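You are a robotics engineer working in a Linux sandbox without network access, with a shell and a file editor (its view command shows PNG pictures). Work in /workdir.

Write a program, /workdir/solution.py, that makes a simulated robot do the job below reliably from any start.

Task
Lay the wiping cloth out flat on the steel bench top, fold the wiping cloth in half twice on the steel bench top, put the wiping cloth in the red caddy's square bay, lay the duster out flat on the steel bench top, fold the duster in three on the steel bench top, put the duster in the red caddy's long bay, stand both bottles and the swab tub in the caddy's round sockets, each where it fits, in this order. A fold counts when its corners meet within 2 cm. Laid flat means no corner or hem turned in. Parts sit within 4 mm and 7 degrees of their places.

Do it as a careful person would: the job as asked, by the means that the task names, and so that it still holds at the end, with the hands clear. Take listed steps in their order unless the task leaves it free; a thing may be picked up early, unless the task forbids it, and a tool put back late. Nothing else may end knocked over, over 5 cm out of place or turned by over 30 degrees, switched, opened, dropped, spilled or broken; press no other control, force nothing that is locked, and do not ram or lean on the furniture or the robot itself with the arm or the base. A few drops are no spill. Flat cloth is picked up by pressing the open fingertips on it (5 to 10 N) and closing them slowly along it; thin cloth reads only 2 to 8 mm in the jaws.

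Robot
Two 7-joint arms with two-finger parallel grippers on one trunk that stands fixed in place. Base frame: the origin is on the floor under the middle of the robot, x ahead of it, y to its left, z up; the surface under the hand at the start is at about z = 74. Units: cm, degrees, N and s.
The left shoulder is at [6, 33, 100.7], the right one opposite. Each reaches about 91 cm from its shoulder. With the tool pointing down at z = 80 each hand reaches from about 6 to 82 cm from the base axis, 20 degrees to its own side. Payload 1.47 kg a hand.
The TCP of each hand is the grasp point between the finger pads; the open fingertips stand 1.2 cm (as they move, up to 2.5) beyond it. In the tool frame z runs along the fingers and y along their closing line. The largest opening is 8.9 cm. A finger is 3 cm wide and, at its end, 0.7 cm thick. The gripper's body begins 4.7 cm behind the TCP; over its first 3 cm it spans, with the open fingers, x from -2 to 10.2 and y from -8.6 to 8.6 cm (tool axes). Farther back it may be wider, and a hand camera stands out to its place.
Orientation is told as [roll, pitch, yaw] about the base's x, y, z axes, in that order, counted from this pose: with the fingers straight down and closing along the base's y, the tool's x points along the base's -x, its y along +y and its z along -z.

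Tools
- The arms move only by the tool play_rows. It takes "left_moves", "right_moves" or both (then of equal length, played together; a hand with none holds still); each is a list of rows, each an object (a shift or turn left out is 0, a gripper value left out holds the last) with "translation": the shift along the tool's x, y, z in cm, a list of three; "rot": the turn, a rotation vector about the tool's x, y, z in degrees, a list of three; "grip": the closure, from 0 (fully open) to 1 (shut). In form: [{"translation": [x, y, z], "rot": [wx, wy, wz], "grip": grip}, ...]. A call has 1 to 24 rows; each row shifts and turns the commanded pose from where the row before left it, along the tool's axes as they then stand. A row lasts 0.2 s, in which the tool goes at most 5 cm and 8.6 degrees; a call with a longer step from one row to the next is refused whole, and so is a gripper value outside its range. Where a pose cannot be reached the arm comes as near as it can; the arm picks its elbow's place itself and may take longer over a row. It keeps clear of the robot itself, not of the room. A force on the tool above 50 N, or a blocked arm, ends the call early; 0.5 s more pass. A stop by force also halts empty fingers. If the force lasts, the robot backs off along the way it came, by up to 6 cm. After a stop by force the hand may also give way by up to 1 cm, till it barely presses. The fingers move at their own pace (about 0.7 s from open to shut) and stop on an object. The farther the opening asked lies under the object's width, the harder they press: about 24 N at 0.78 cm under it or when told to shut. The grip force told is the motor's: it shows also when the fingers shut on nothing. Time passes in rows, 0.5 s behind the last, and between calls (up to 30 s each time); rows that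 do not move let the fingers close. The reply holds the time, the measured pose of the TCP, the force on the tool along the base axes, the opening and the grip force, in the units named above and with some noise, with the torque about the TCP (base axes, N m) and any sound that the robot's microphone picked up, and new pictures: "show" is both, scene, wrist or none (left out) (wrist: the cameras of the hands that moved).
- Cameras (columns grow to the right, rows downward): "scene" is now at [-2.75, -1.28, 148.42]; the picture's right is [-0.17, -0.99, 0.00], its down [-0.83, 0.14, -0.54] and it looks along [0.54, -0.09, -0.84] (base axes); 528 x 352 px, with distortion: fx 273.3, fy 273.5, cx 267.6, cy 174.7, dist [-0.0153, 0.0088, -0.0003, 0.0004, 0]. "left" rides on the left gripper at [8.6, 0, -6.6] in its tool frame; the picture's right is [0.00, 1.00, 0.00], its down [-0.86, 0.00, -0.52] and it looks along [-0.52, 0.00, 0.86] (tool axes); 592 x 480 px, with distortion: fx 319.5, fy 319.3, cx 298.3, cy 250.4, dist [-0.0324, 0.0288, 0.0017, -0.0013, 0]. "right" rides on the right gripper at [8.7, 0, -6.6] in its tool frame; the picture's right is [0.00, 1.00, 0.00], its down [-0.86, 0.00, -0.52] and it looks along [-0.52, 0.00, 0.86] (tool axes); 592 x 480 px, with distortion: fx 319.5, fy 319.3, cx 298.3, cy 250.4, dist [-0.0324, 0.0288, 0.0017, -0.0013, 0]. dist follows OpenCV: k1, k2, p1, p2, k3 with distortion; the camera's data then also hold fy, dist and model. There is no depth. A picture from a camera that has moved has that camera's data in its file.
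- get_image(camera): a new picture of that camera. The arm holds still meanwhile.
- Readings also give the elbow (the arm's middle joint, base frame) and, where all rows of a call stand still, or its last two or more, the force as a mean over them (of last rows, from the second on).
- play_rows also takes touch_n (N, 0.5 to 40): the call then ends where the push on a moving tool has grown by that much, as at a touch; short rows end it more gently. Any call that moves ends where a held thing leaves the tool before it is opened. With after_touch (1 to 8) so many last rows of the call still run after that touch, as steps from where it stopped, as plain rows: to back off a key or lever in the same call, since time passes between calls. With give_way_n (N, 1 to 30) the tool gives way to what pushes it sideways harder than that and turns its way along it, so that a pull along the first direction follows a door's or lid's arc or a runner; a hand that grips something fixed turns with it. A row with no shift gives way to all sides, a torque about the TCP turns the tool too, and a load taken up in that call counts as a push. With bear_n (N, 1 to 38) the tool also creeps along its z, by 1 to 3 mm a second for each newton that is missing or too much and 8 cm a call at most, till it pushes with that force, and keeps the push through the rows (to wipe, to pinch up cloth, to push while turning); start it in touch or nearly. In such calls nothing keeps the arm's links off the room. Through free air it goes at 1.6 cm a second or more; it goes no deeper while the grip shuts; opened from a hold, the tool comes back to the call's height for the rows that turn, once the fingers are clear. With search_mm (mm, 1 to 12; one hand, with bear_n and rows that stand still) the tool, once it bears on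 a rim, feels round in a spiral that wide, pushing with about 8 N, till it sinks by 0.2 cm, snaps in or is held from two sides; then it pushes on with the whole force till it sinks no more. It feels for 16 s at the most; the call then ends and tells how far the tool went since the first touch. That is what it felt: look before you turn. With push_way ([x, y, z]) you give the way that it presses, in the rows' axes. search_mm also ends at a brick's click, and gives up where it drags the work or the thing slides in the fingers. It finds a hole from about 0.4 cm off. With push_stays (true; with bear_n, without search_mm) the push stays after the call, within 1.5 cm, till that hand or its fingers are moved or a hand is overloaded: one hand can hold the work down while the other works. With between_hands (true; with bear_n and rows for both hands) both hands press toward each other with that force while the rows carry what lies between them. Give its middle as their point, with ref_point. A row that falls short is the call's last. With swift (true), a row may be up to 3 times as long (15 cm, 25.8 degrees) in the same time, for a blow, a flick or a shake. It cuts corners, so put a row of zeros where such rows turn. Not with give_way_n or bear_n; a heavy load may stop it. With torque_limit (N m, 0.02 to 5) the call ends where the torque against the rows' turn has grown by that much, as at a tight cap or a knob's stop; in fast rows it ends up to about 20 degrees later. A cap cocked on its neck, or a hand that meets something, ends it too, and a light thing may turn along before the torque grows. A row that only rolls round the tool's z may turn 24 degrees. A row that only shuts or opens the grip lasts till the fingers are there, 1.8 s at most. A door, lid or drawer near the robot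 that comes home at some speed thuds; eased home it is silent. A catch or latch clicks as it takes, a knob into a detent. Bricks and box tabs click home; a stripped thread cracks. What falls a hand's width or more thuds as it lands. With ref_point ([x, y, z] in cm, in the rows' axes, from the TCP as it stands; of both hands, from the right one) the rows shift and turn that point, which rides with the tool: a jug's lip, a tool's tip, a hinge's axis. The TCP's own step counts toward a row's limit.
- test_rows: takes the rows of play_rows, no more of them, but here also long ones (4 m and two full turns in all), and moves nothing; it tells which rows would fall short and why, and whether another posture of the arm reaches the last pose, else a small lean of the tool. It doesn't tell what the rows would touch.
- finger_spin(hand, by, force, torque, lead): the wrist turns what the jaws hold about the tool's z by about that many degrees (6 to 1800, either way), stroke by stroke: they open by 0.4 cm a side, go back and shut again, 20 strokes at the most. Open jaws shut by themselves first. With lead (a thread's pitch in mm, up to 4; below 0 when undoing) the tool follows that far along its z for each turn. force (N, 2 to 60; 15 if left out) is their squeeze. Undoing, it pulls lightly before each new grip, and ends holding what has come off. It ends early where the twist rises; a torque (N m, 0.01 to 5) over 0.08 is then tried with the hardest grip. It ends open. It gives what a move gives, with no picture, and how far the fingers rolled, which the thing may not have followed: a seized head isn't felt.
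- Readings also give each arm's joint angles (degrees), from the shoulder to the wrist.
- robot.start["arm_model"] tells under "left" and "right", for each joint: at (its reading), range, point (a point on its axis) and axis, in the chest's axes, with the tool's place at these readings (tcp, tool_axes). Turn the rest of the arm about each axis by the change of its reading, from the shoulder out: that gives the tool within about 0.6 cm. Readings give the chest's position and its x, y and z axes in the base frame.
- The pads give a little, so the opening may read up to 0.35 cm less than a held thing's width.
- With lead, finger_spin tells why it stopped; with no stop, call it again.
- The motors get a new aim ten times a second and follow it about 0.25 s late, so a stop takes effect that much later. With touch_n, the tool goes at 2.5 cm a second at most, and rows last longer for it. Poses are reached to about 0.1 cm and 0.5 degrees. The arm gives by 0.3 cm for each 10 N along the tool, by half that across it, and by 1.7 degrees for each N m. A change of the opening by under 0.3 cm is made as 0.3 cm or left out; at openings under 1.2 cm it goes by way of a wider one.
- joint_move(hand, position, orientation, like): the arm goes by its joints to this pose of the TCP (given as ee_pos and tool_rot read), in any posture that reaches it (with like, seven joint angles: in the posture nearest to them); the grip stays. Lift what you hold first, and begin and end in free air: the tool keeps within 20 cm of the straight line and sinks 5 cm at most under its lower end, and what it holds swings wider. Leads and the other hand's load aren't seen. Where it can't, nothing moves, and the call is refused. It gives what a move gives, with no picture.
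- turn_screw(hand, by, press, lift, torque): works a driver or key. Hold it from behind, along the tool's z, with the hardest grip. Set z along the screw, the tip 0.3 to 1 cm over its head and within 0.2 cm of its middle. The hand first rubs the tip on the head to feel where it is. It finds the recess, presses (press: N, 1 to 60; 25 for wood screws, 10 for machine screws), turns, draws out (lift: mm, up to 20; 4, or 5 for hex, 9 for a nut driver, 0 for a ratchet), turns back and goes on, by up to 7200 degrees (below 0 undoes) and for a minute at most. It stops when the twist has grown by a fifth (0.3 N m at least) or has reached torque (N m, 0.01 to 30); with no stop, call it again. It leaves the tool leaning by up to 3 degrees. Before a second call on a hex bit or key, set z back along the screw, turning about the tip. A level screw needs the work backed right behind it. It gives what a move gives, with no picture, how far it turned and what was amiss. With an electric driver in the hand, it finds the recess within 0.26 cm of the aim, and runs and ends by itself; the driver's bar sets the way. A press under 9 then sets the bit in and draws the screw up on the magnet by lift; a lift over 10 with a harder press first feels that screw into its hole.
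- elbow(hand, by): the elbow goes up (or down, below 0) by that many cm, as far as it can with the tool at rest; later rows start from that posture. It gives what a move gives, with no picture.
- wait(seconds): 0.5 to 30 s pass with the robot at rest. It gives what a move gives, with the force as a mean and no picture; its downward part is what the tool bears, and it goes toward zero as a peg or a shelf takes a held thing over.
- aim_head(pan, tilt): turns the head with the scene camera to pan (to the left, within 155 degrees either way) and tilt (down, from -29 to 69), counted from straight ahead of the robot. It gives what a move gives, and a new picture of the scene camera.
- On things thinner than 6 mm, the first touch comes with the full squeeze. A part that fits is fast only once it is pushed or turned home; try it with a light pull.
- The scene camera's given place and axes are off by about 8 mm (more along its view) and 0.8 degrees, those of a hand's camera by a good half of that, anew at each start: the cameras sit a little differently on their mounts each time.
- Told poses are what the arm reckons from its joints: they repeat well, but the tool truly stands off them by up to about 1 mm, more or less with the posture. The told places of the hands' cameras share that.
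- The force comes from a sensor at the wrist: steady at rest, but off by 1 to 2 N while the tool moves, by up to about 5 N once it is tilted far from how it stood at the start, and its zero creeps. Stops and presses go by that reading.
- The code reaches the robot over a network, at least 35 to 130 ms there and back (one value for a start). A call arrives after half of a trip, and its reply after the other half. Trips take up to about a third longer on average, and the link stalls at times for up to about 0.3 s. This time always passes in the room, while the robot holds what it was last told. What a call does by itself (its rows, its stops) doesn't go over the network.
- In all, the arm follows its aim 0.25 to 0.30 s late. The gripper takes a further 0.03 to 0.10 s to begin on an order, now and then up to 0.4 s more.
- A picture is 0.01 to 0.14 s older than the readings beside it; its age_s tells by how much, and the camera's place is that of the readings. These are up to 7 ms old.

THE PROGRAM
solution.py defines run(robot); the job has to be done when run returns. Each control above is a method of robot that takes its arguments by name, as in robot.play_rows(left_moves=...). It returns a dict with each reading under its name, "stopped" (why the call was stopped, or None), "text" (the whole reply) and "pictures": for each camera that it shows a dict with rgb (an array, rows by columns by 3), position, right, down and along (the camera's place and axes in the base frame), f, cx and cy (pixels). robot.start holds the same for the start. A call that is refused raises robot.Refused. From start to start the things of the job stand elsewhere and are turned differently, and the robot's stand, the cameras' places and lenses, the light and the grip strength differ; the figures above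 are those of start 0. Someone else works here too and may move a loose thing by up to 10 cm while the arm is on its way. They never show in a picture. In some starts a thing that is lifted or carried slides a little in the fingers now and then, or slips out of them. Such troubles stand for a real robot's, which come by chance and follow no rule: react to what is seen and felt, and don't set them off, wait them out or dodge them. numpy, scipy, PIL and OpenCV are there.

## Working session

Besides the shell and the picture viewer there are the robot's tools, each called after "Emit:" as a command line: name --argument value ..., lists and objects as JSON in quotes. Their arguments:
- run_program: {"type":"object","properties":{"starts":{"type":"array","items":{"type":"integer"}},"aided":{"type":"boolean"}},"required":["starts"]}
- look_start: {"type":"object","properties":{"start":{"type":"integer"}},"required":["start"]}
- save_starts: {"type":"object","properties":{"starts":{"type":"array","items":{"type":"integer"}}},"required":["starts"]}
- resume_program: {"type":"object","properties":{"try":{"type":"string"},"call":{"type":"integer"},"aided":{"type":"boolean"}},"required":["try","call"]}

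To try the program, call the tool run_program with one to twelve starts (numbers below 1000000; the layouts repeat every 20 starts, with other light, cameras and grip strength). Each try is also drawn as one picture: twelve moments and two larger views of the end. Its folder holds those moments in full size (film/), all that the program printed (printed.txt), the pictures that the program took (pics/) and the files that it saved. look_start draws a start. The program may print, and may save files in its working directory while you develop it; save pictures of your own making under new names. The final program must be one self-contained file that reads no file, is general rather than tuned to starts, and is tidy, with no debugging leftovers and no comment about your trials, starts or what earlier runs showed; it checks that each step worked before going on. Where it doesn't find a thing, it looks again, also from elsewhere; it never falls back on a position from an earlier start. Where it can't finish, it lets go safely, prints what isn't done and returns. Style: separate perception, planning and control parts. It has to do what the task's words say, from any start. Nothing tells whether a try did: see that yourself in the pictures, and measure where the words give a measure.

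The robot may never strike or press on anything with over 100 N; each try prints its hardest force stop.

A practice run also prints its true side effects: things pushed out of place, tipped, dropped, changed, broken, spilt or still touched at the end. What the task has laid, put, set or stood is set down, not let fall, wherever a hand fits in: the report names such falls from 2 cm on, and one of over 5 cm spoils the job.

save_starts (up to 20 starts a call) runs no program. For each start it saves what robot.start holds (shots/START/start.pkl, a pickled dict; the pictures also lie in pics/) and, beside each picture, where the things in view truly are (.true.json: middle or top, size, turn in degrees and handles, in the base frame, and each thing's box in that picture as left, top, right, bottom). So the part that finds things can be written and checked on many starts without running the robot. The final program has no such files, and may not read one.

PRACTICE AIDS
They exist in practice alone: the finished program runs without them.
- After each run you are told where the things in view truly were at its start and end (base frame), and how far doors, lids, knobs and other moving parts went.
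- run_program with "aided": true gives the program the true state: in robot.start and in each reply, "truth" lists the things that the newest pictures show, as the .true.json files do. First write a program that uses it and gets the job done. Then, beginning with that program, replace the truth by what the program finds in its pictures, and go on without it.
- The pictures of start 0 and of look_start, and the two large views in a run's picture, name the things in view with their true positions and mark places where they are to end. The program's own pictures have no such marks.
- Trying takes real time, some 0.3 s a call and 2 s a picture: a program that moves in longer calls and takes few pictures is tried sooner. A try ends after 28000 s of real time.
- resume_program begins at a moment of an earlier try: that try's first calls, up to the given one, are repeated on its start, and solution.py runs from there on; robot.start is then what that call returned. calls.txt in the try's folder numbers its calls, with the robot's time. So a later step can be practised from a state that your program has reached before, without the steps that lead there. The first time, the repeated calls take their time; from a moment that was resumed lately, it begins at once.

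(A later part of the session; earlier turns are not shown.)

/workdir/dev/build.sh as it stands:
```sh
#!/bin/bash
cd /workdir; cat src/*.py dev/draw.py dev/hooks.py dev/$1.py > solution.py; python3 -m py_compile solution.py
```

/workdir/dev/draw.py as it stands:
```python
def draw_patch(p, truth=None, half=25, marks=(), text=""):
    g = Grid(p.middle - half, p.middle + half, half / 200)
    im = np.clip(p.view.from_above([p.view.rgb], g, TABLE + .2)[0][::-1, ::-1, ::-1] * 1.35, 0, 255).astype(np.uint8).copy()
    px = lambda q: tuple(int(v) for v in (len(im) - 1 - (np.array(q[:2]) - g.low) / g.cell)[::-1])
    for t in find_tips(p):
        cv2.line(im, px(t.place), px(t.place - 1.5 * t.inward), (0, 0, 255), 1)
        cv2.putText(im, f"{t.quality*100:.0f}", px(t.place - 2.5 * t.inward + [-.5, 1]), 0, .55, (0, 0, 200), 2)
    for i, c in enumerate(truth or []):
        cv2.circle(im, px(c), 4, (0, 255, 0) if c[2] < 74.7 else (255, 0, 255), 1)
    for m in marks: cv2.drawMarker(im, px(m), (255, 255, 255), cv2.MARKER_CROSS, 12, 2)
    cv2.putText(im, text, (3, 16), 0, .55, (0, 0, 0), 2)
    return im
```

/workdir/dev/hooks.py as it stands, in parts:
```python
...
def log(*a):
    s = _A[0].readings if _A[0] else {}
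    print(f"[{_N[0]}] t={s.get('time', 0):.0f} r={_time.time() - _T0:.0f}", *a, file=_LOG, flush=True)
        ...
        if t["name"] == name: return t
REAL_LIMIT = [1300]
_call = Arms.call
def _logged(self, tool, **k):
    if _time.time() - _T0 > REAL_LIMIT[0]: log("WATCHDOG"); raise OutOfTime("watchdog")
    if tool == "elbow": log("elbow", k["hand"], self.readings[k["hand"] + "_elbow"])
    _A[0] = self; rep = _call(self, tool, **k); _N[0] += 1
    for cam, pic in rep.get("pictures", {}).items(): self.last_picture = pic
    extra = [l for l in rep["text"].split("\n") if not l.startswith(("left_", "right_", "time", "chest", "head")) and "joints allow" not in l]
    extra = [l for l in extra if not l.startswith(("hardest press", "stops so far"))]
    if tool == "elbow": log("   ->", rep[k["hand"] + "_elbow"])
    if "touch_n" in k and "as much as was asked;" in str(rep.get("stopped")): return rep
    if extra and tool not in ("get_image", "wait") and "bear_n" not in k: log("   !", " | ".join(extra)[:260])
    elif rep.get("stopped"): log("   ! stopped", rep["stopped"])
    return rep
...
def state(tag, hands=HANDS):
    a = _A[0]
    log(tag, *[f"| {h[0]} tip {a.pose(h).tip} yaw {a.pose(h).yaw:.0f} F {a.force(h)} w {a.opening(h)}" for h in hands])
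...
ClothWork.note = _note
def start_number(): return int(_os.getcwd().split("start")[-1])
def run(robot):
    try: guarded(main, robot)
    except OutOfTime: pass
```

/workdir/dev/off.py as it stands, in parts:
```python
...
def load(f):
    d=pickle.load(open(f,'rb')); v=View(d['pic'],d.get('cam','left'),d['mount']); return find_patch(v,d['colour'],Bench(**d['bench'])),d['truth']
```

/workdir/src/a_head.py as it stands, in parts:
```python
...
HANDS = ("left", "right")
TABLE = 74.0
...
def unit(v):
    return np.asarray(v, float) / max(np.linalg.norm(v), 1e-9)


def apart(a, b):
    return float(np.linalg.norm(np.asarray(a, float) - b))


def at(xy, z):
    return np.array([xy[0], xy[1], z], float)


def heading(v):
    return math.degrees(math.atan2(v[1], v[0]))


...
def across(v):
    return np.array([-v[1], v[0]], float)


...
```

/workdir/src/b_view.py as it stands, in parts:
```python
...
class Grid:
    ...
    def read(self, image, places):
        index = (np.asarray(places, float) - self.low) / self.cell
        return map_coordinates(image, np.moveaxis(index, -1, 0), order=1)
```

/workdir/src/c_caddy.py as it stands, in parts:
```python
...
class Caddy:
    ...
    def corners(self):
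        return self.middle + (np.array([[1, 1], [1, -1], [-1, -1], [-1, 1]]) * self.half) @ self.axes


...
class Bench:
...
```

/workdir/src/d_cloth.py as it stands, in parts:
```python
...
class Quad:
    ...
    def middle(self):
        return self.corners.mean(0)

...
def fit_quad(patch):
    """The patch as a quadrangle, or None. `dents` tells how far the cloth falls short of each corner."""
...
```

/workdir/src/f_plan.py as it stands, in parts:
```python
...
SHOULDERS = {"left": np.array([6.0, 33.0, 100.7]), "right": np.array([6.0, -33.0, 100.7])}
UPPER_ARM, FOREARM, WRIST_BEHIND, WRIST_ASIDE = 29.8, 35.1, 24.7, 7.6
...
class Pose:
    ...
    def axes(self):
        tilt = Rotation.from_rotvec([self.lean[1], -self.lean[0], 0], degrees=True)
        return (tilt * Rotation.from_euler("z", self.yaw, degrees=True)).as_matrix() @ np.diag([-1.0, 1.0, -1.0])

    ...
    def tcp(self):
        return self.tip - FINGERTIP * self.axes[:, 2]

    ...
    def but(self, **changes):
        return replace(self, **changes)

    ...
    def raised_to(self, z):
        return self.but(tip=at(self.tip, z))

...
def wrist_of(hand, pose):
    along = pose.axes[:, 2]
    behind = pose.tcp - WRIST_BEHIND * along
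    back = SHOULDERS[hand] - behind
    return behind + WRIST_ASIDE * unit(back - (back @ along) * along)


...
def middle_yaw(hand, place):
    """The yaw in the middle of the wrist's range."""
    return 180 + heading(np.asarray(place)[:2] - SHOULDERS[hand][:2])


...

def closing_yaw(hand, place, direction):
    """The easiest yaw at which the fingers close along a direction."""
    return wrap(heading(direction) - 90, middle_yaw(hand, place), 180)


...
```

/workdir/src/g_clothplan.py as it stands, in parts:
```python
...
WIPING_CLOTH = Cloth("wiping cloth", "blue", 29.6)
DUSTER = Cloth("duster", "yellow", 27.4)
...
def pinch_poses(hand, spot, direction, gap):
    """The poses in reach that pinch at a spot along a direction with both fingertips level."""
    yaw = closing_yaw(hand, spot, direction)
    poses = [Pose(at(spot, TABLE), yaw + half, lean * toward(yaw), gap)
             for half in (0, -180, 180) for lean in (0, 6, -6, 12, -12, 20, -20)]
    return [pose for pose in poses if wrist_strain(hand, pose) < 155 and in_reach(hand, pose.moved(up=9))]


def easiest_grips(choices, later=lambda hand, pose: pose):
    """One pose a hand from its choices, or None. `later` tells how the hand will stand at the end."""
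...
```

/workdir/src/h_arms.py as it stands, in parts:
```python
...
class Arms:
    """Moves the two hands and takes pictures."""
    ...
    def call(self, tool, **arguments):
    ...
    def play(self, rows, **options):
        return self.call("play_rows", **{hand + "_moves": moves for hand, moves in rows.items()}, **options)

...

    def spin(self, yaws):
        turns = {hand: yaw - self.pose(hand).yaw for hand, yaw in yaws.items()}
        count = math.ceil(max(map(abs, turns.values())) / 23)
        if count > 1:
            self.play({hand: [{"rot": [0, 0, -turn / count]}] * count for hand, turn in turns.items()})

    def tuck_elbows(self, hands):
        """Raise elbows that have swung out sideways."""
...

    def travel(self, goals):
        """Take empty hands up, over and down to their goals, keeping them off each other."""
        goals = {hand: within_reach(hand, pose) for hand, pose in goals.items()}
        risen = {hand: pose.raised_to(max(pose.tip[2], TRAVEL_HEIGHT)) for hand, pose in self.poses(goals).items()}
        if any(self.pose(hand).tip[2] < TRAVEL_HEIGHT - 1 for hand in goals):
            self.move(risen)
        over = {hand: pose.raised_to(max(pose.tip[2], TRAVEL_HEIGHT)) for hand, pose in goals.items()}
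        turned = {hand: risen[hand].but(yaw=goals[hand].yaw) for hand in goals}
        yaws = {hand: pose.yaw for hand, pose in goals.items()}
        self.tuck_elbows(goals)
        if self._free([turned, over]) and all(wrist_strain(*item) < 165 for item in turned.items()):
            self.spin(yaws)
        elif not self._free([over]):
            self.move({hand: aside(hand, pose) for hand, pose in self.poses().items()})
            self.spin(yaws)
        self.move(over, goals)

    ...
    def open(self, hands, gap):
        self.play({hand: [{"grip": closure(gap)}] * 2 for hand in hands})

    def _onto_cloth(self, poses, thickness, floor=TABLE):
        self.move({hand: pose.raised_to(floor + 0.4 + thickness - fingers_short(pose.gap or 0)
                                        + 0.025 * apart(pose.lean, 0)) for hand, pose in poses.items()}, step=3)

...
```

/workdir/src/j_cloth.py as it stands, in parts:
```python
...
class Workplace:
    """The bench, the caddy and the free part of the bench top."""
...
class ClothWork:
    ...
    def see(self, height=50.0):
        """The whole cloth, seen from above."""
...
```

View /workdir/pics/m_blue.png

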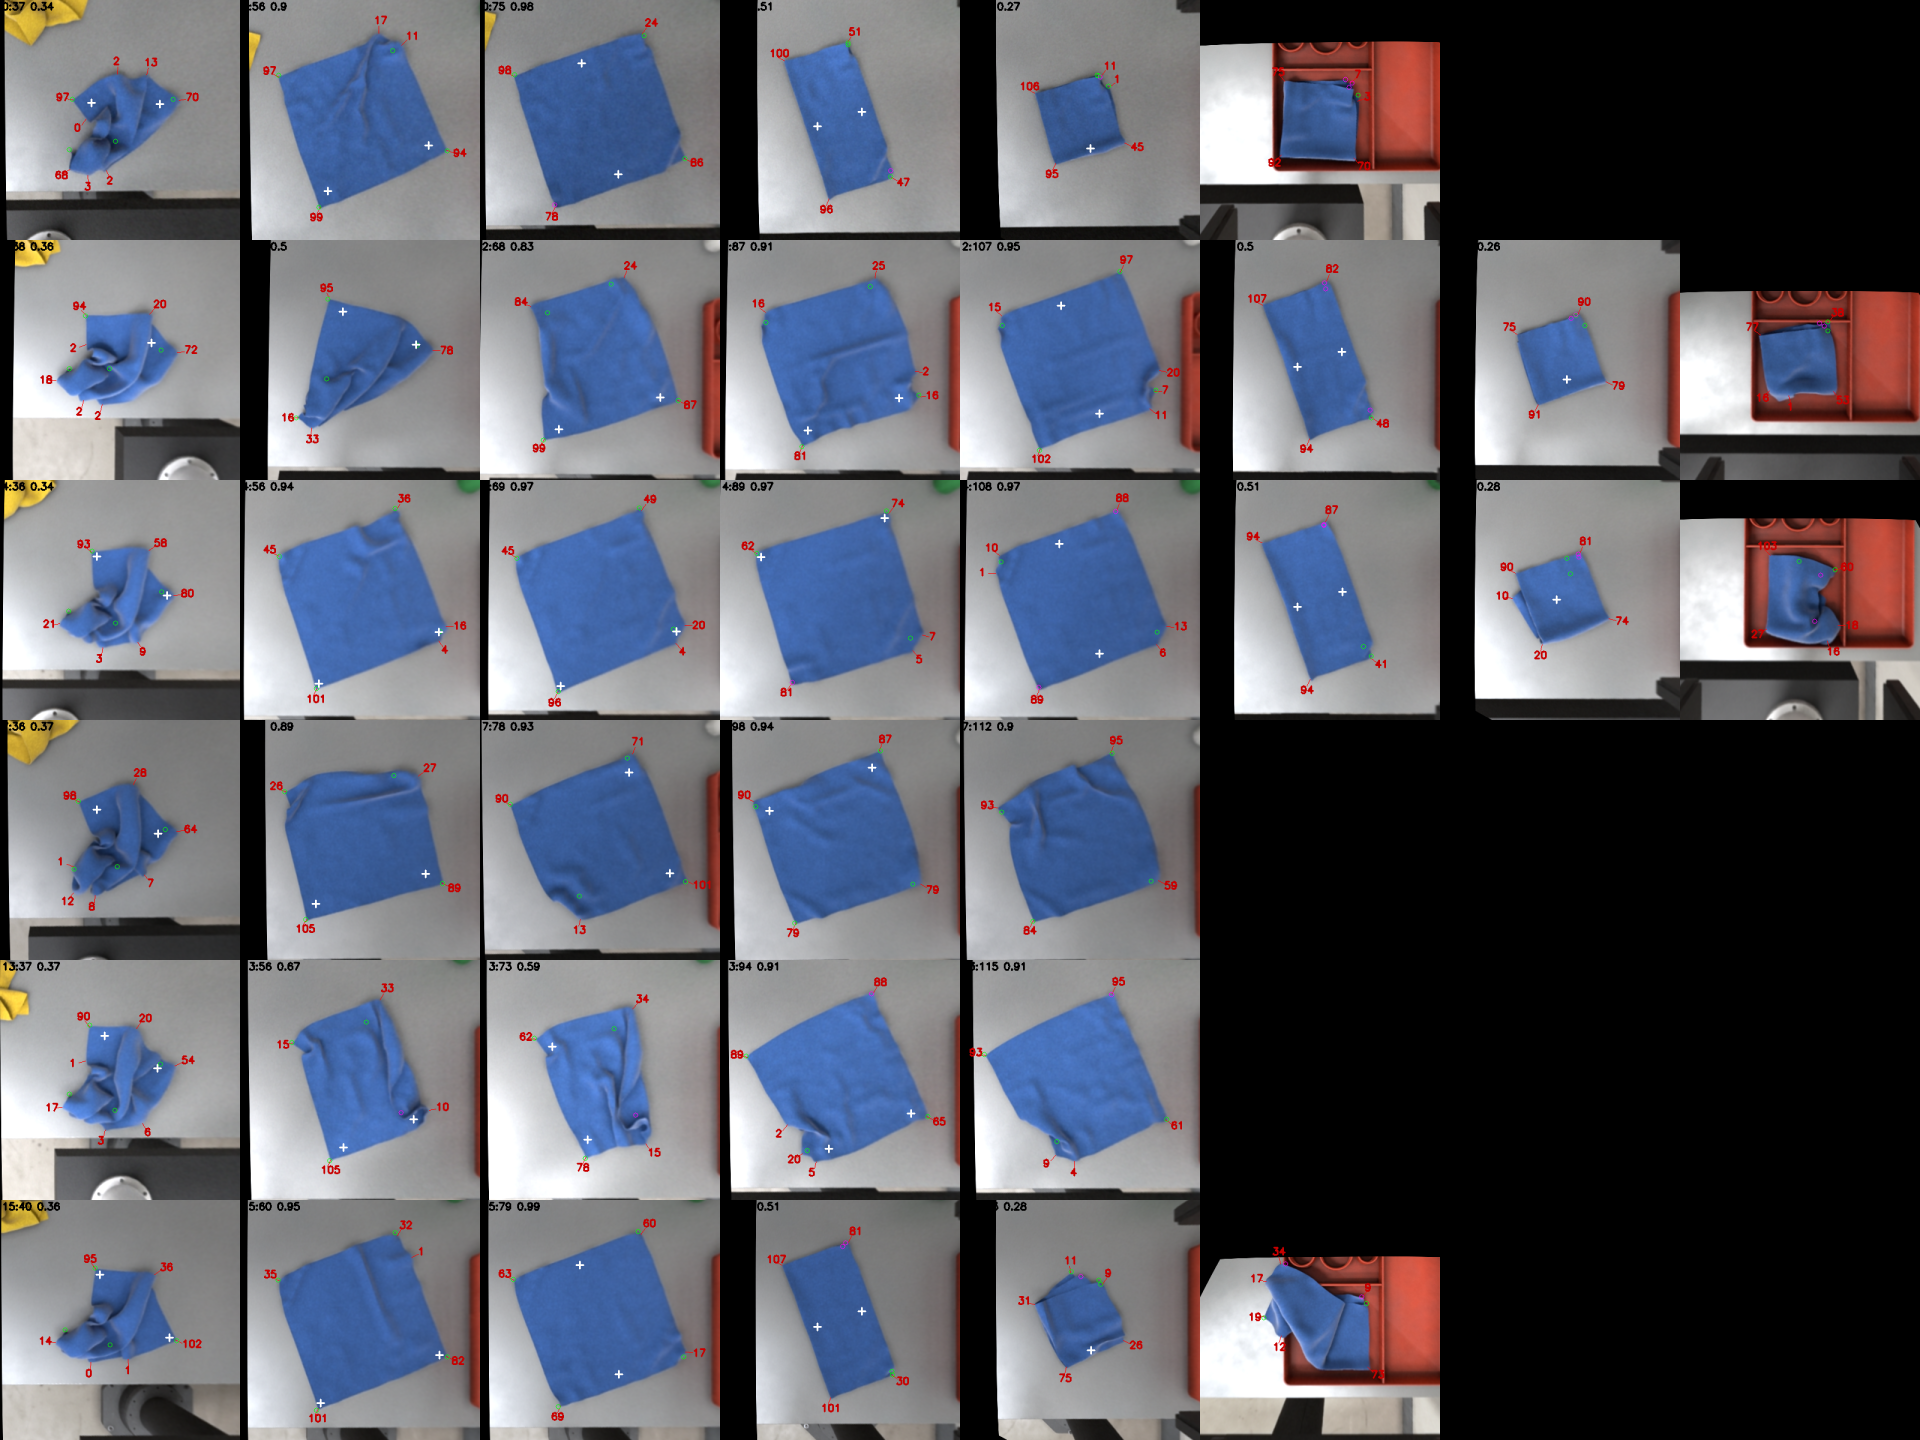

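View /workdir/pics/m_yel.png

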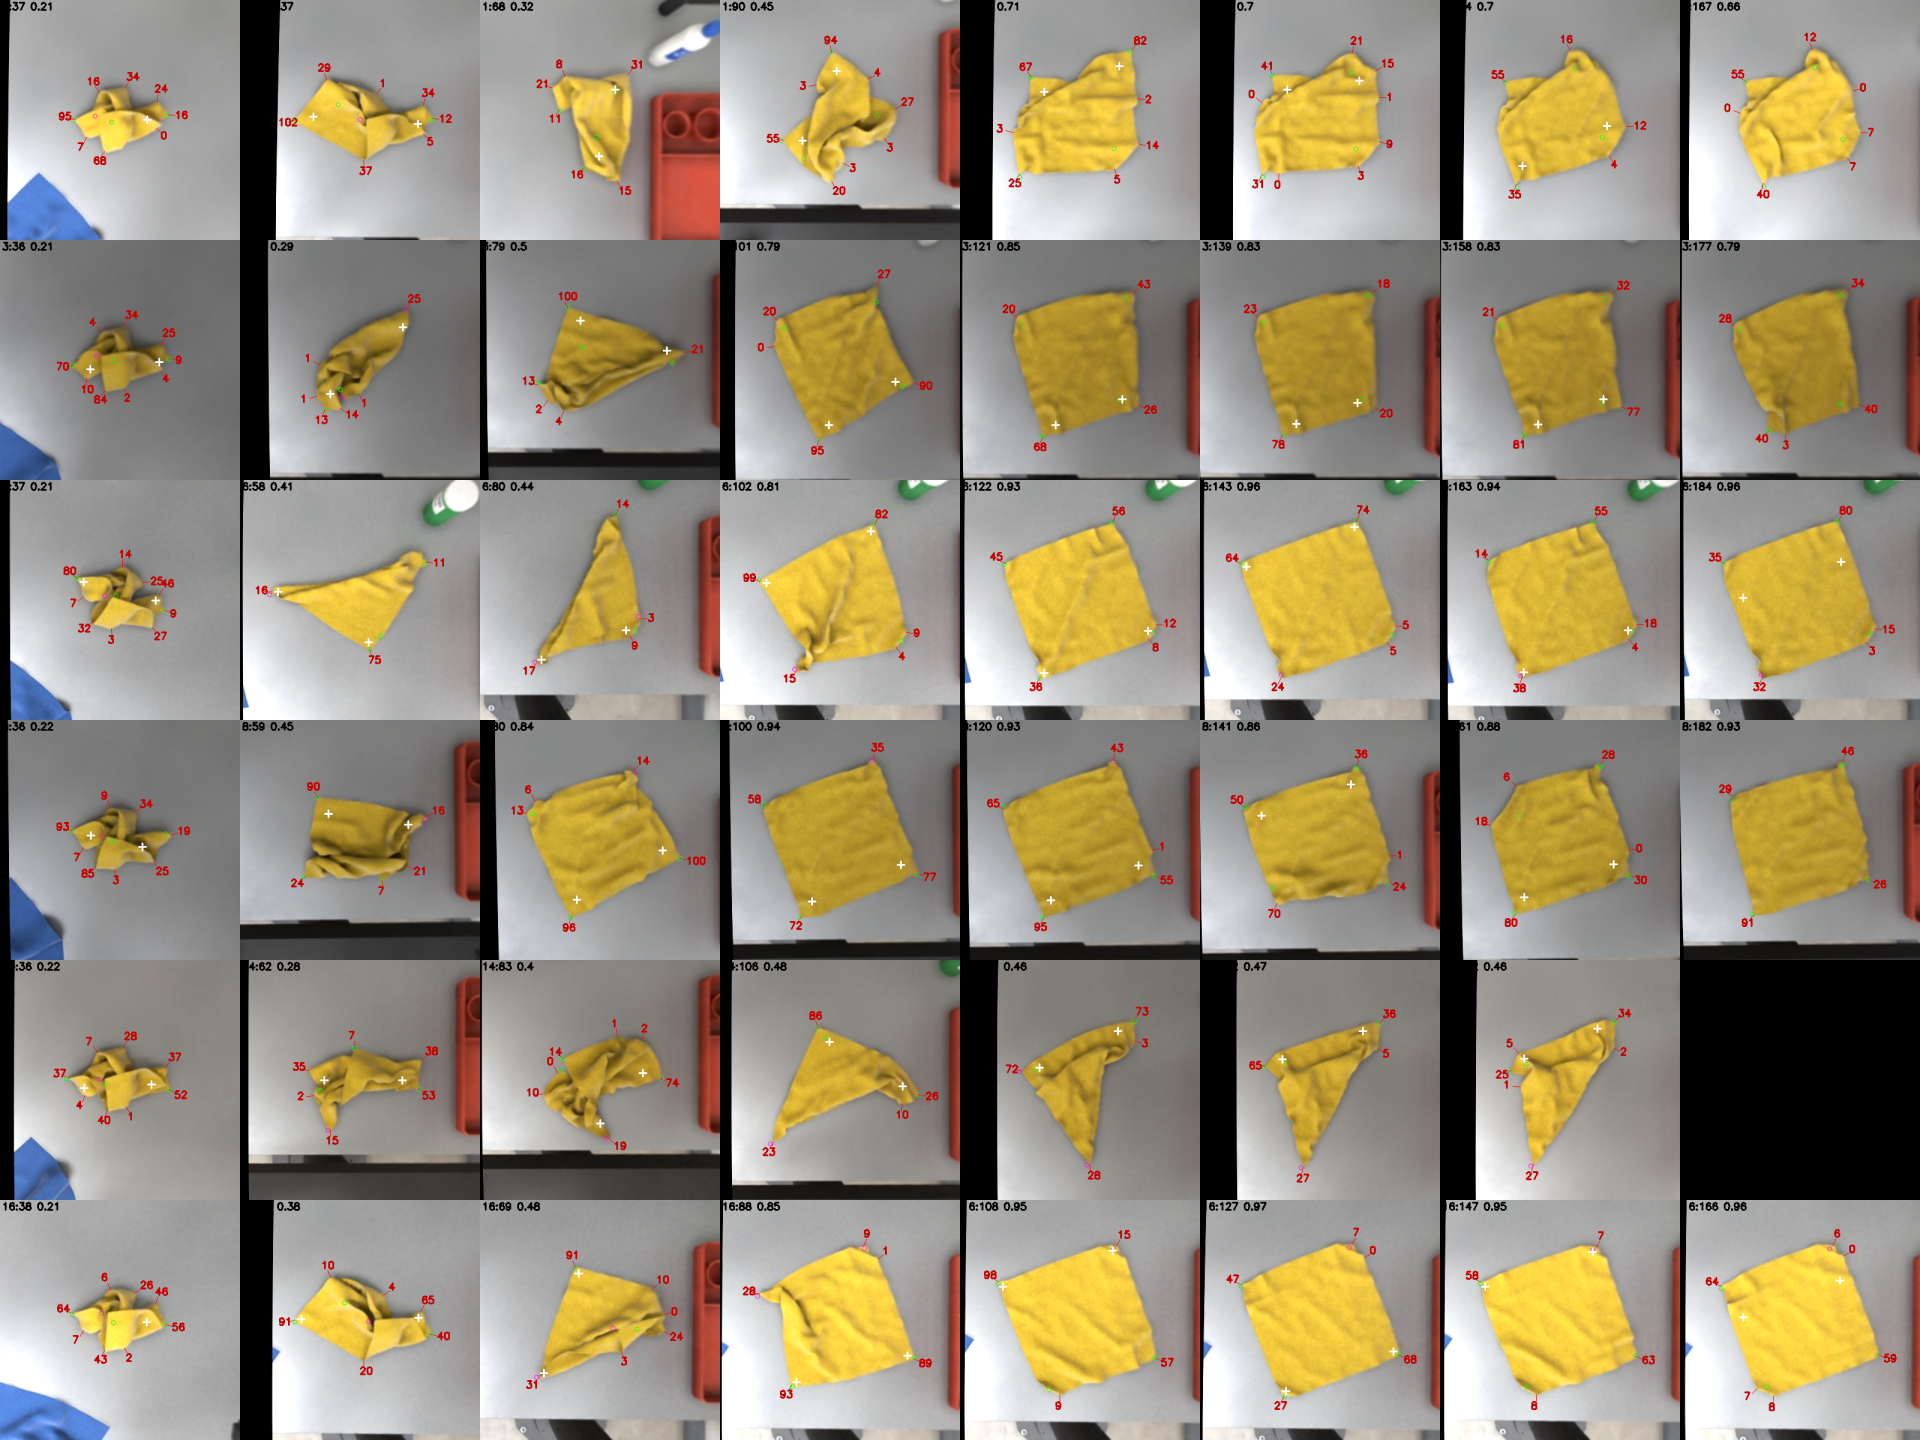

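```bash
cd /workdir; cat dev/off.py dev/corners.py; sed -n 95,104p runs/023_start8/calls.txt | cut -c1-150; python3 - <<'E'
import pickle
d=pickle.load(open('/workdir/runs/023_start8/dbg/0100.pkl','rb'))
print(d['truth'], d['mount'], d['bench'])
E
ls runs/023_start8 runs/023_start8/dbg
```

```text
import sys,pickle,numpy as np,cv2,time,json,glob
sys.path.insert(0,'/workdir/dev'); from mont import mont
exec(''.join(open(f).read() for f in sorted(glob.glob('/workdir/src/*.py'))))
exec(open('/workdir/dev/draw.py').read())
np.set_printoptions(precision=1,suppress=True,linewidth=200)
def load(f):
    d=pickle.load(open(f,'rb')); v=View(d['pic'],d.get('cam','left'),d['mount']); return find_patch(v,d['colour'],Bench(**d['bench'])),d['truth']
exec(open('dev/off.py').read())
def corner_crops(f,label='',size=200):
    d=pickle.load(open(f,'rb')); v=View(d['pic'],d.get('cam','left'),d['mount']); C=np.array(d['truth']['own_corners']); out=[]
    m=C[:,:2].mean(0)
    for i,c in enumerate(C):
        c0=c[:2]+2*unit(m-c[:2]); g=Grid(c0-6,c0+6,12/size)
        im=v.from_above([v.rgb],g,74.2)[0][::-1,::-1,::-1]; gray=im[...,0] if d['colour']=='blue' else im[...,2]
        med=np.median(gray); im=np.clip((im-med)*2.2+150+(im.mean(2,keepdims=True)-im)*0.5,0,255).astype(np.uint8).copy()[:size,:size]
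        px=tuple(int(x) for x in (size-1-(c[:2]-g.low)/g.cell)[::-1]); cv2.circle(im,px,3,(0,0,255),1)
        cv2.putText(im,f"{label} c{i} z{c[2]-74:.1f}",(2,14),0,.45,(0,0,255),1); out.append(im)
    return out
if __name__=='__main__':
    ims=[]
    for a in sys.argv[2:]:
        s,n=a.split(':'); ims+=corner_crops(f'runs/{sys.argv[1]}_start{s}/dbg/{int(n):04d}.pkl',a)
    mont(ims,'pics/m.png',8,200,200)
95 182.5 s play_rows
96 183.9 s play_rows
97 185.0 s play_rows
98 187.4 s play_rows
99 189.7 s play_rows
100 189.8 s get_image
101 191.5 s elbow
102 193.9 s play_rows
103 196.7 s play_rows
104 196.8 s get_image
{'name': 'duster', 'centre': [41.0, 5.1, 74.3], 'corners': [[57.3, -1.9, 74.9], [48.3, 20.6, 74.1], [24.8, 13.1, 74.1], [33.7, -11.3, 74.1]], 'top_z': 75.2, 'own_corners': [[24.8, 13.1, 74.1], [48.3, 20.6, 74.1], [57.3, -1.9, 74.9], [33.7, -11.3, 74.1]], 'lies_open': 0.94} [ 0.11877123  0.65537066 -0.03008283  0.38348334  0.46792212 -0.59760909] {'near': np.float64(21.24312325139806), 'far': np.float64(91.24312325139806), 'right': np.float64(-62.95110776338933), 'left': np.float64(65.04889223661067)}
runs/023_start8:
calls.txt
dbg
film
film.png
log.txt
pics
printed.txt
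solution.py

runs/023_start8/dbg:
0025.pkl
0025.png
0036.pkl
0036.png
0059.pkl
0059.png
0080.pkl
0080.png
0100.pkl
0100.png
0120.pkl
0120.png
0141.pkl
0141.png
0161.pkl
0161.png
0182.pkl
0182.png
```

```bash
cd /workdir; sed -n 136,147p runs/023_start2/calls.txt; cat runs/023_start2/printed.txt | tail -5; ls runs/023_start2/pics | tail -12; ls runs/023_start2/film; cat dev/kin.py; python3 - <<'E'
import pickle
d=pickle.load(open('/workdir/shots/2/start.pkl','rb'))
print(d.keys()); print(d['arm_model'])
E
```

```text
136 261.6 s play_rows
137 263.0 s play_rows
138 264.0 s play_rows
139 265.4 s elbow
140 268.4 s play_rows
141 268.4 s get_image
142 270.4 s play_rows
143 274.2 s play_rows
144 277.7 s play_rows
145 277.8 s get_image
146 279.0 s play_rows
147 287.4 s play_rows
154_left.json
154_left.png
161_scene.json
161_scene.png
171_left.json
171_left.png
175_right.json
175_right.png
184_scene.json
184_scene.png
194_right.json
194_right.png
00_0s.png
01_18s.png
02_35s.png
03_50s.png
04_67s.png
05_94s.png
06_120s.png
07_154s.png
08_183s.png
09_231s.png
10_265s.png
11_314s.png
import numpy as np, pickle
from scipy.spatial.transform import Rotation as Rot
class Kin:
    def __init__(s, m, chest):
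        s.at=np.radians(m['at']); s.lim=np.radians(m['range']); s.p=np.array(m['point'])+chest; s.a=np.array(m['axis']); s.a/=np.linalg.norm(s.a,axis=1)[:,None]
        s.tcp=np.array(m['tcp'])+chest; s.R=np.array(m['tool_axes']).T
    def fk(s,q):
        R=np.eye(3); t=np.zeros(3); P=[];A=[]
        for i in range(7):
            P.append(R@s.p[i]+t); A.append(R@s.a[i])
            Ri=Rot.from_rotvec(s.a[i]*(q[i]-s.at[i])).as_matrix()
            t=R@(s.p[i]-Ri@s.p[i])+t; R=R@Ri
        return R@s.tcp+t, R@s.R, np.array(P), np.array(A)
    def ik(s,p,R,q=None):
        q=s.at.copy() if q is None else q.copy()
        for _ in range(80):
            x,X,P,A=s.fk(q); e=np.r_[p-x,30*Rot.from_matrix(R@X.T).as_rotvec()]
            if np.linalg.norm(e)<.05: break
            J=np.r_[np.cross(A,x-P).T,30*A.T]
            dq=J.T@np.linalg.solve(J@J.T+4*np.eye(6),e); dq*=min(1,.3/np.abs(dq).max())
            q=np.clip(q+dq,s.lim[:,0],s.lim[:,1])
        return q,np.linalg.norm(e)
if __name__=='__main__':
    st=pickle.load(open('shots/0/start.pkl','rb'))
    k=Kin(st['arm_model']['left'],np.array(st['chest position']))
    D=np.diag([-1.,1,-1])
    x,X,P,A=k.fk(k.at); print(P, x)
    print('links',np.linalg.norm(P[3]-P[0]),np.linalg.norm(P[4]-P[3]),np.linalg.norm(P[6]-P[4]),np.linalg.norm(x-P[6]))
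    for tilt in [0,15,30,45,60]:
      for z in [76.5,85,95,105,115,125]:
        R=Rot.from_euler('y',-tilt,degrees=True).as_matrix()@D
        ok=[r for r in range(10,100,2) if k.ik(np.array([6+r,33,z]),R)[1]<.2]
        print(tilt,z,min(ok),max(ok))
dict_keys(['stopped', 'text', 'time', 'left_ee_pos', 'left_tool_rot', 'left_wrist_force', 'left_torque', 'left_grip_width', 'left_finger_force', 'left_joint angles', 'left_elbow', 'right_ee_pos', 'right_tool_rot', 'right_wrist_force', 'right_torque', 'right_grip_width', 'right_finger_force', 'right_joint angles', 'right_elbow', 'chest position', 'chest axes', 'head pan, tilt', 'pictures', 'arm_model'])
{'left': {'at': [-65.52, -17.87, 50.59, 120.81, 14.57, 71.18, 159.04], 'range': [[-175.0, 175.0], [-116.0, 118.0], [-175.0, 175.0], [-3.0, 181.0], [-175.0, 175.0], [-95.0, 178.0], [-175.0, 175.0]], 'point': [[6.0, 33.0, 0.0], [6.0, 33.0, 0.0], [2.27, 24.82, 27.89], [7.28, 26.03, 28.91], [40.5, 36.73, 25.05], [40.5, 36.73, 25.05], [47.62, 39.47, 15.37]], 'axis': [[0.0, 0.0, -1.0], [-0.9101, 0.4144, 0.0], [0.1271, 0.2792, -0.9518], [-0.273, 0.9323, 0.237], [-0.8841, -0.3403, 0.3202], [-0.3596, 0.9331, -0.0013], [-0.0029, 0.0003, 1.0]], 'slides': [False, False, False, False, False, False, False], 'tcp': [47.66, 39.46, 0.39], 'tool_axes': [[-1.0, -0.0021, -0.0029], [-0.0021, 1.0, -0.0003], [0.0029, -0.0003, -1.0]]}, 'right': {'at': [-23.75, -31.46, -1.66, 112.04, -0.92, 99.41, 154.76], 'range': [[-175.0, 175.0], [-116.0, 118.0], [-175.0, 175.0], [-3.0, 181.0], [-175.0, 175.0], [-95.0, 178.0], [-175.0, 175.0]], 'point': [[6.0, -33.0, 0.0], [6.0, -33.0, 0.0], [-7.99, -26.84, 24.99], [-3.96, -28.78, 27.73], [25.39, -42.8, 40.97], [25.39, -42.8, 40.97], [32.26, -46.06, 31.27]], 'axis': [[0.0, 0.0, 1.0], [0.4028, 0.9153, 0.0], [-0.4776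, 0.2102, 0.8531], [0.4253, 0.9049, 0.0152], [0.8918, -0.4219, 0.1633], [0.4277, 0.9039, -0.0006], [-0.0005, -0.0005, -1.0]], 'slides': [False, False, False, False, False, False, False], 'tcp': [32.25, -46.06, 16.29], 'tool_axes': [[-1.0, 0.0014, 0.0005], [0.0014, 1.0, -0.0004], [-0.0005, -0.0005, -1.0]]}}
```

View /workdir/runs/023_start2/film.png

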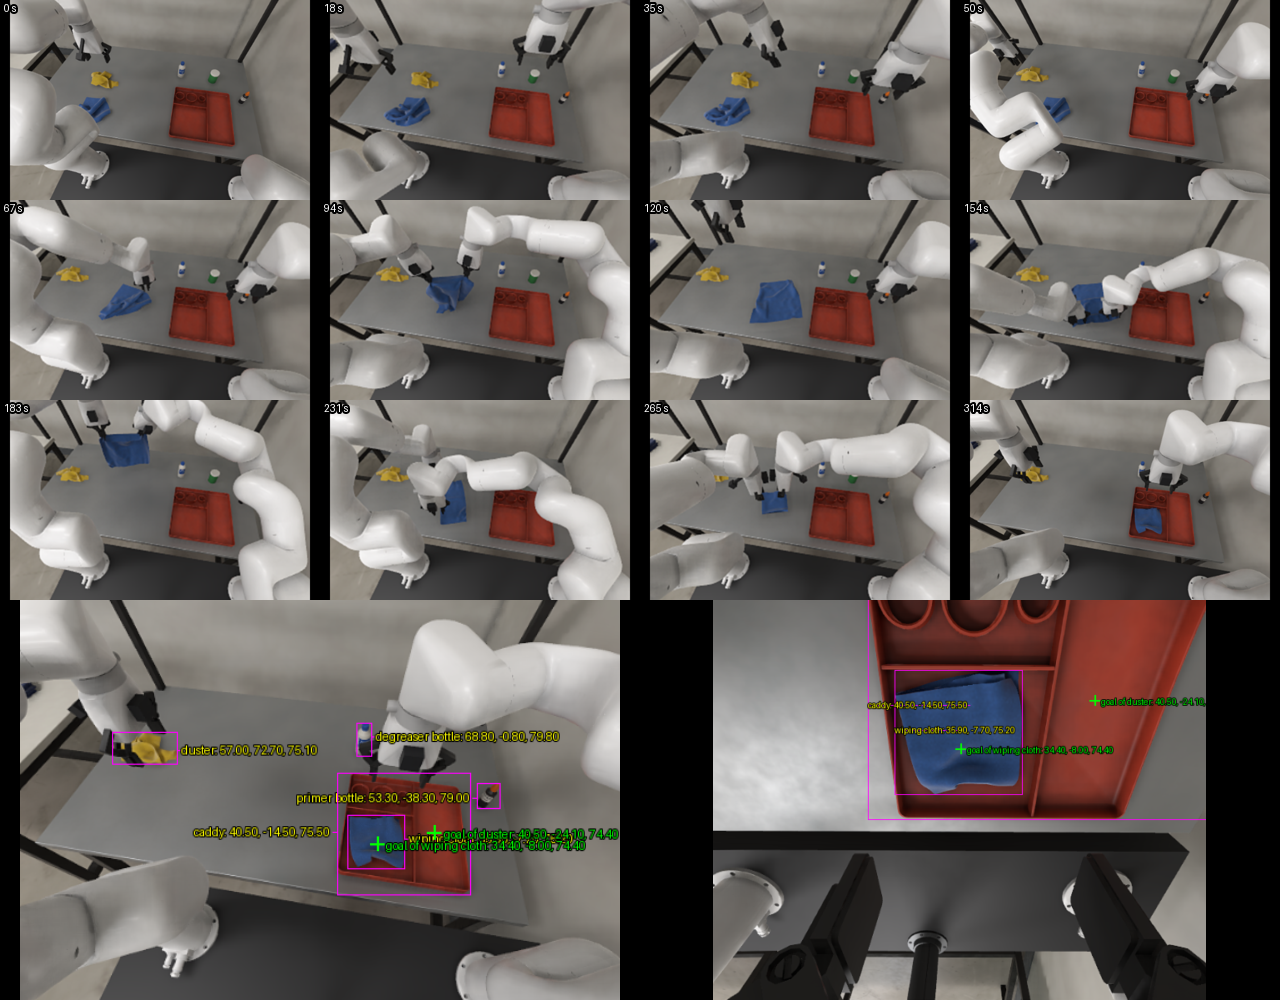

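```bash
cd /workdir; python3 - <<'E'
import re
p='src/h_arms.py'; s=open(p).read()
a=s.index("    def spin(self, yaws):"); b=s.index("    def travel(self, goals):")
s=s[:a]+'''    def elbow_out(self, hand):
        """How far the elbow stands sideways off the line from the shoulder to the hand."""
        shoulder = SHOULDERS[hand][:2]
        return abs(across(unit(self.pose(hand).xy - shoulder)) @ (self.readings[hand + "_elbow"][:2] - shoulder))

    def spin(self, yaws):
        """Turn hands on the spot by their joints, which also sets their elbows upright."""
        for hand, yaw in yaws.items():
            pose = self.pose(hand)
            if abs(yaw - pose.yaw) > 30 or self.elbow_out(hand) > 9:
                pose = pose.but(yaw=yaw)
                turn = Rotation.from_matrix(pose.axes @ np.diag([-1.0, 1.0, -1.0])).as_euler("xyz", degrees=True)
                self.call("joint_move", hand=hand, position=pose.tcp.tolist(), orientation=turn.tolist(),
                          like=upright_posture(hand, pose))

'''+s[b:]
s=s.replace("        self.tuck_elbows(goals)\n","")
open(p,'w').write(s)
p='src/f_plan.py'; s=open(p).read()
s=s.replace('''def closing_yaw(''','''def upright_posture(hand, pose):
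    """Rough joint angles for a pose, with the elbow above the line from the shoulder to the hand."""
    side = 1 if hand == "left" else -1
    to_wrist = wrist_of(hand, pose) - SHOULDERS[hand]
    span = min(apart(to_wrist, 0), UPPER_ARM + FOREARM)
    rise = math.degrees(math.asin(to_wrist[2] / apart(to_wrist, 0)))
    at_shoulder = math.degrees(math.acos((UPPER_ARM ** 2 + span ** 2 - FOREARM ** 2) / (2 * UPPER_ARM * span)))
    at_elbow = math.degrees(math.acos((UPPER_ARM ** 2 + FOREARM ** 2 - span ** 2) / (2 * UPPER_ARM * FOREARM)))
    pitch, bend = 80 - rise - at_shoulder, 198 - at_elbow
    lean = pose.lean @ unit(to_wrist[:2])
    return [-side * heading(to_wrist), pitch, 0.0, bend, 0.0, 180 - pitch - bend - lean,
            side * (pose.yaw - middle_yaw(hand, pose.tip))]


def closing_yaw(''')
open(p,'w').write(s)
p='dev/hooks.py'; s=open(p).read()
s=s.replace('''    if tool == "elbow": log("elbow", k["hand"], self.readings[k["hand"] + "_elbow"])\n''','''    if tool == "joint_move": _before = self.readings["time"]\n''')
s=s.replace('''    if tool == "elbow": log("   ->", rep[k["hand"] + "_elbow"])\n''','''    if tool == "joint_move" and (VERBOSE[0] or np.abs(np.array(k["like"]) - rep[k["hand"] + "_joint angles"]).max() > 30): log("joint_move", k["hand"], np.array(k["like"]), np.array(rep[k["hand"] + "_joint angles"]), f"{rep['time'] - _before:.1f}s out {self.elbow_out(k['hand']):.1f}")\n''')
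s=s.replace("REAL_LIMIT = [1300]","REAL_LIMIT = [1300]; VERBOSE = [0]")
s=s.replace('''def start_number(): return int(_os.getcwd().split("start")[-1])''','''def start_number():
    import re; return int(re.search(r"start(\\d+)", _os.getcwd()).group(1))
def resumed(robot, run):
    import glob
    arms = Arms(robot); _A[0] = arms; place = Workplace(arms)
    d = _pickle.load(open(sorted(glob.glob(f"/workdir/runs/{run}_start{start_number()}/dbg/*.pkl"))[0], "rb"))
    arms.mounts["left"] = d["mount"]; place.bench = b = Bench(**d["bench"])
    import json
    mid = np.array([(b.near + b.far) / 2, (b.left + b.right) / 2])
    place.caddy = Caddy(np.round(mid / 5) * 5 + [1 - 15.5, -34.5], 0.0, np.array([15.8, 16.2]))
    place.centre = np.array([max(b.near + 22, 44), max(place.caddy.middle[1] + 16.2 + 23, 3)])
    return arms, place''')
open(p,'w').write(s)
E
cat > dev/r1.py <<'E'
REAL_LIMIT[0] = 500; VERBOSE[0] = 1
def stroke(w, patch, quad, k, force, hold=14):
    arms = w.arms; corner = quad.corners[k]; out = unit(corner - quad.middle)
    hand = "left" if out[1] > 0 else "right"; other = "right" if hand == "left" else "left"
    start = corner - 11 * out; anchor = corner - 25 * out
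    grips = easiest_grips({hand: pinch_poses(hand, start, out, 0.0), other: pinch_poses(other, anchor, across(out), 0.0) + pinch_poses(other, anchor, out, 0.0)})
    if not grips: log("no grips", k); return
    arms.travel({h: p.raised_to(TABLE + 6) for h, p in grips.items()})
    arms._onto_cloth(grips, 0.2)
    arms.play({other: [{}] * 3}, bear_n=hold, push_stays=True)
    step = (arms.pose(hand).axes.T @ at(out * 0.6, 0)).tolist()
    arms.play({hand: [{}] * 2 + [{"translation": step}] * 20}, bear_n=force)
    state("stroked")
    arms.rise(HANDS, 5)
def main(robot):
    arms, place = resumed(robot, "023")
    w = ClothWork(arms, place, DUSTER if start_number() in (1, 3, 6, 8, 14, 16) else WIPING_CLOTH); w.whereabouts = place.centre
    w.see(); arms.call("wait", seconds=30); patch = w.see(); quad = fit_quad(patch)
    for k in range(4): stroke(w, patch, quad, k, 2.5)
    patch = w.see(); quad = fit_quad(patch)
    for k in range(4): stroke(w, patch, quad, k, 6, 20)
    w.see()
E
dev/build.sh r1
```

```text
(no output)
```

Emit:
resume_program --try "023_start8" --call 100 --aided true

```text
start 8: the program ran to its end; ended at 226 s after 6 calls; force stops 0; side effects: none; picture: runs/024_start8/film.png
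truly, at the start (base frame, cm): wiping cloth middle [31.7, 26.9, 75.9], its own corners [[30.5, 35.7, 74.1], [30.3, 26.2, 74.1], [34.8, 16.7, 74.1], [42.2, 31.1, 74.1]], 31% lying open; steel bench top top [56.0, 0.0, 74.0], turned -90.0 degrees; red caddy's square bay top [34.4, -28.0, 74.4], turned -90.0 degrees; duster middle [54.0, 24.2, 75.9], its own corners [[55.7, 33.5, 74.4], [53.5, 24.9, 74.2], [55.0, 13.9, 74.1], [54.6, 27.2, 78.1]], 22% lying open; red caddy's long bay top [40.5, -44.1, 74.4], turned -90.0 degrees; degreaser bottle middle [66.0, -45.6, 79.8], turned 165.0 degrees; swab tub middle [72.6, -22.2, 77.8], turned -99.0 degrees; primer bottle middle [81.6, -29.8, 79.0], turned -12.0 degrees; caddy middle [40.5, -34.5, 75.5], turned -90.0 degrees
truly, at the end (base frame, cm): wiping cloth middle [31.7, 50.8, 74.9], its own corners [[32.8, 63.5, 74.4], [31.5, 52.4, 74.1], [23.3, 35.2, 74.1], [46.2, 46.3, 74.1]], 48% lying open; steel bench top top [56.0, 0.0, 74.0], turned -90.0 degrees; red caddy's square bay top [34.4, -28.0, 74.4], turned -90.0 degrees; duster middle [41.0, 5.1, 74.3], its own corners [[24.8, 13.1, 74.1], [48.3, 20.6, 74.1], [57.3, -1.9, 74.9], [33.7, -11.3, 74.1]], 94% lying open; red caddy's long bay top [40.5, -44.1, 74.4], turned -90.0 degrees; degreaser bottle middle [66.0, -45.6, 79.8], turned 165.0 degrees; swab tub middle [72.6, -22.2, 77.8], turned -99.0 degrees; primer bottle middle [81.6, -29.8, 79.0], turned -12.0 degrees; caddy middle [40.5, -34.5, 75.5], turned -90.0 degrees
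```

```bash
cd /workdir; ls runs | tail -3; cat runs/024*/log.txt | cut -c1-250
```

```text
023_start7
023_start8
024_start8
[1] t=193 r=476 joint_move right [ 10.8 -34.1   0.  136.7   0.   77.2  11. ] [ 10.4 -34.4   0.2 141.7   0.5  72.4  10.3] 3.6s out 0.2
[3] t=194 r=479 SEE yellow area 0.89 open 0.94 top 75.2 [[24.8, 13.1, 74.1], [48.3, 20.6, 74.1], [57.3, -1.9, 74.9], [33.7, -11.3, 74.1]] quad sides [26.3 25.4 26.1 26.4] dents [0.7 0.6 0.3 1.3] wav 0.3 skew 0.1
[6] t=226 r=501 SEE yellow area 0.90 open 0.94 top 75.2 [[24.8, 13.1, 74.1], [48.3, 20.6, 74.1], [57.3, -1.9, 74.9], [33.7, -11.3, 74.1]] quad sides [26.3 25.5 26.  26.4] dents [0.7 0.6 0.4 1.3] wav 0.3 skew 0.1
[6] t=226 r=501 WATCHDOG
```

```bash
cd /workdir; python3 - <<'E'
p='dev/hooks.py'; s=open(p).read()
s=s.replace('''def run(robot):
''','''def run(robot):
    global _T0; _T0 = _time.time()
''')
open(p,'w').write(s)
E
sed -i 's/w.see(); arms.call("wait", seconds=30); patch/patch/' dev/r1.py; dev/build.sh r1
```

```text
(no output)
```

Emit:
resume_program --try "023_start8" --call 100 --aided true

```text
start 8: the program ran to its end; ended at 312 s after 56 calls; force stops 1, the hardest at 68 N; side effects: none; picture: runs/025_start8/film.png
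truly, at the start (base frame, cm): wiping cloth middle [31.7, 26.9, 75.9], its own corners [[30.5, 35.7, 74.1], [30.3, 26.2, 74.1], [34.8, 16.7, 74.1], [42.2, 31.1, 74.1]], 31% lying open; steel bench top top [56.0, 0.0, 74.0], turned -90.0 degrees; red caddy's square bay top [34.4, -28.0, 74.4], turned -90.0 degrees; duster middle [54.0, 24.2, 75.9], its own corners [[55.7, 33.5, 74.4], [53.5, 24.9, 74.2], [55.0, 13.9, 74.1], [54.6, 27.2, 78.1]], 22% lying open; red caddy's long bay top [40.5, -44.1, 74.4], turned -90.0 degrees; degreaser bottle middle [66.0, -45.6, 79.8], turned 165.0 degrees; swab tub middle [72.6, -22.2, 77.8], turned -99.0 degrees; primer bottle middle [81.6, -29.8, 79.0], turned -12.0 degrees; caddy middle [40.5, -34.5, 75.5], turned -90.0 degrees
truly, at the end (base frame, cm): wiping cloth middle [31.7, 50.8, 74.9], its own corners [[32.8, 63.5, 74.4], [31.5, 52.4, 74.1], [23.3, 35.2, 74.1], [46.2, 46.3, 74.1]], 48% lying open; steel bench top top [56.0, 0.0, 74.0], turned -90.0 degrees; red caddy's square bay top [34.1, -31.3, 74.4], turned -86.0 degrees; duster middle [35.3, -29.6, 76.1], its own corners [[37.6, -14.4, 74.1], [43.9, -38.1, 75.8], [31.0, -40.1, 75.2], [29.4, -33.0, 75.5]], 36% lying open; red caddy's long bay top [41.3, -47.0, 74.4], turned -86.0 degrees; degreaser bottle middle [66.0, -45.6, 79.8], turned 165.0 degrees; swab tub middle [72.6, -22.2, 77.8], turned -99.0 degrees; primer bottle middle [81.6, -29.8, 79.0], turned -12.0 degrees; caddy middle [40.6, -37.4, 75.5], turned -86.0 degrees
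```

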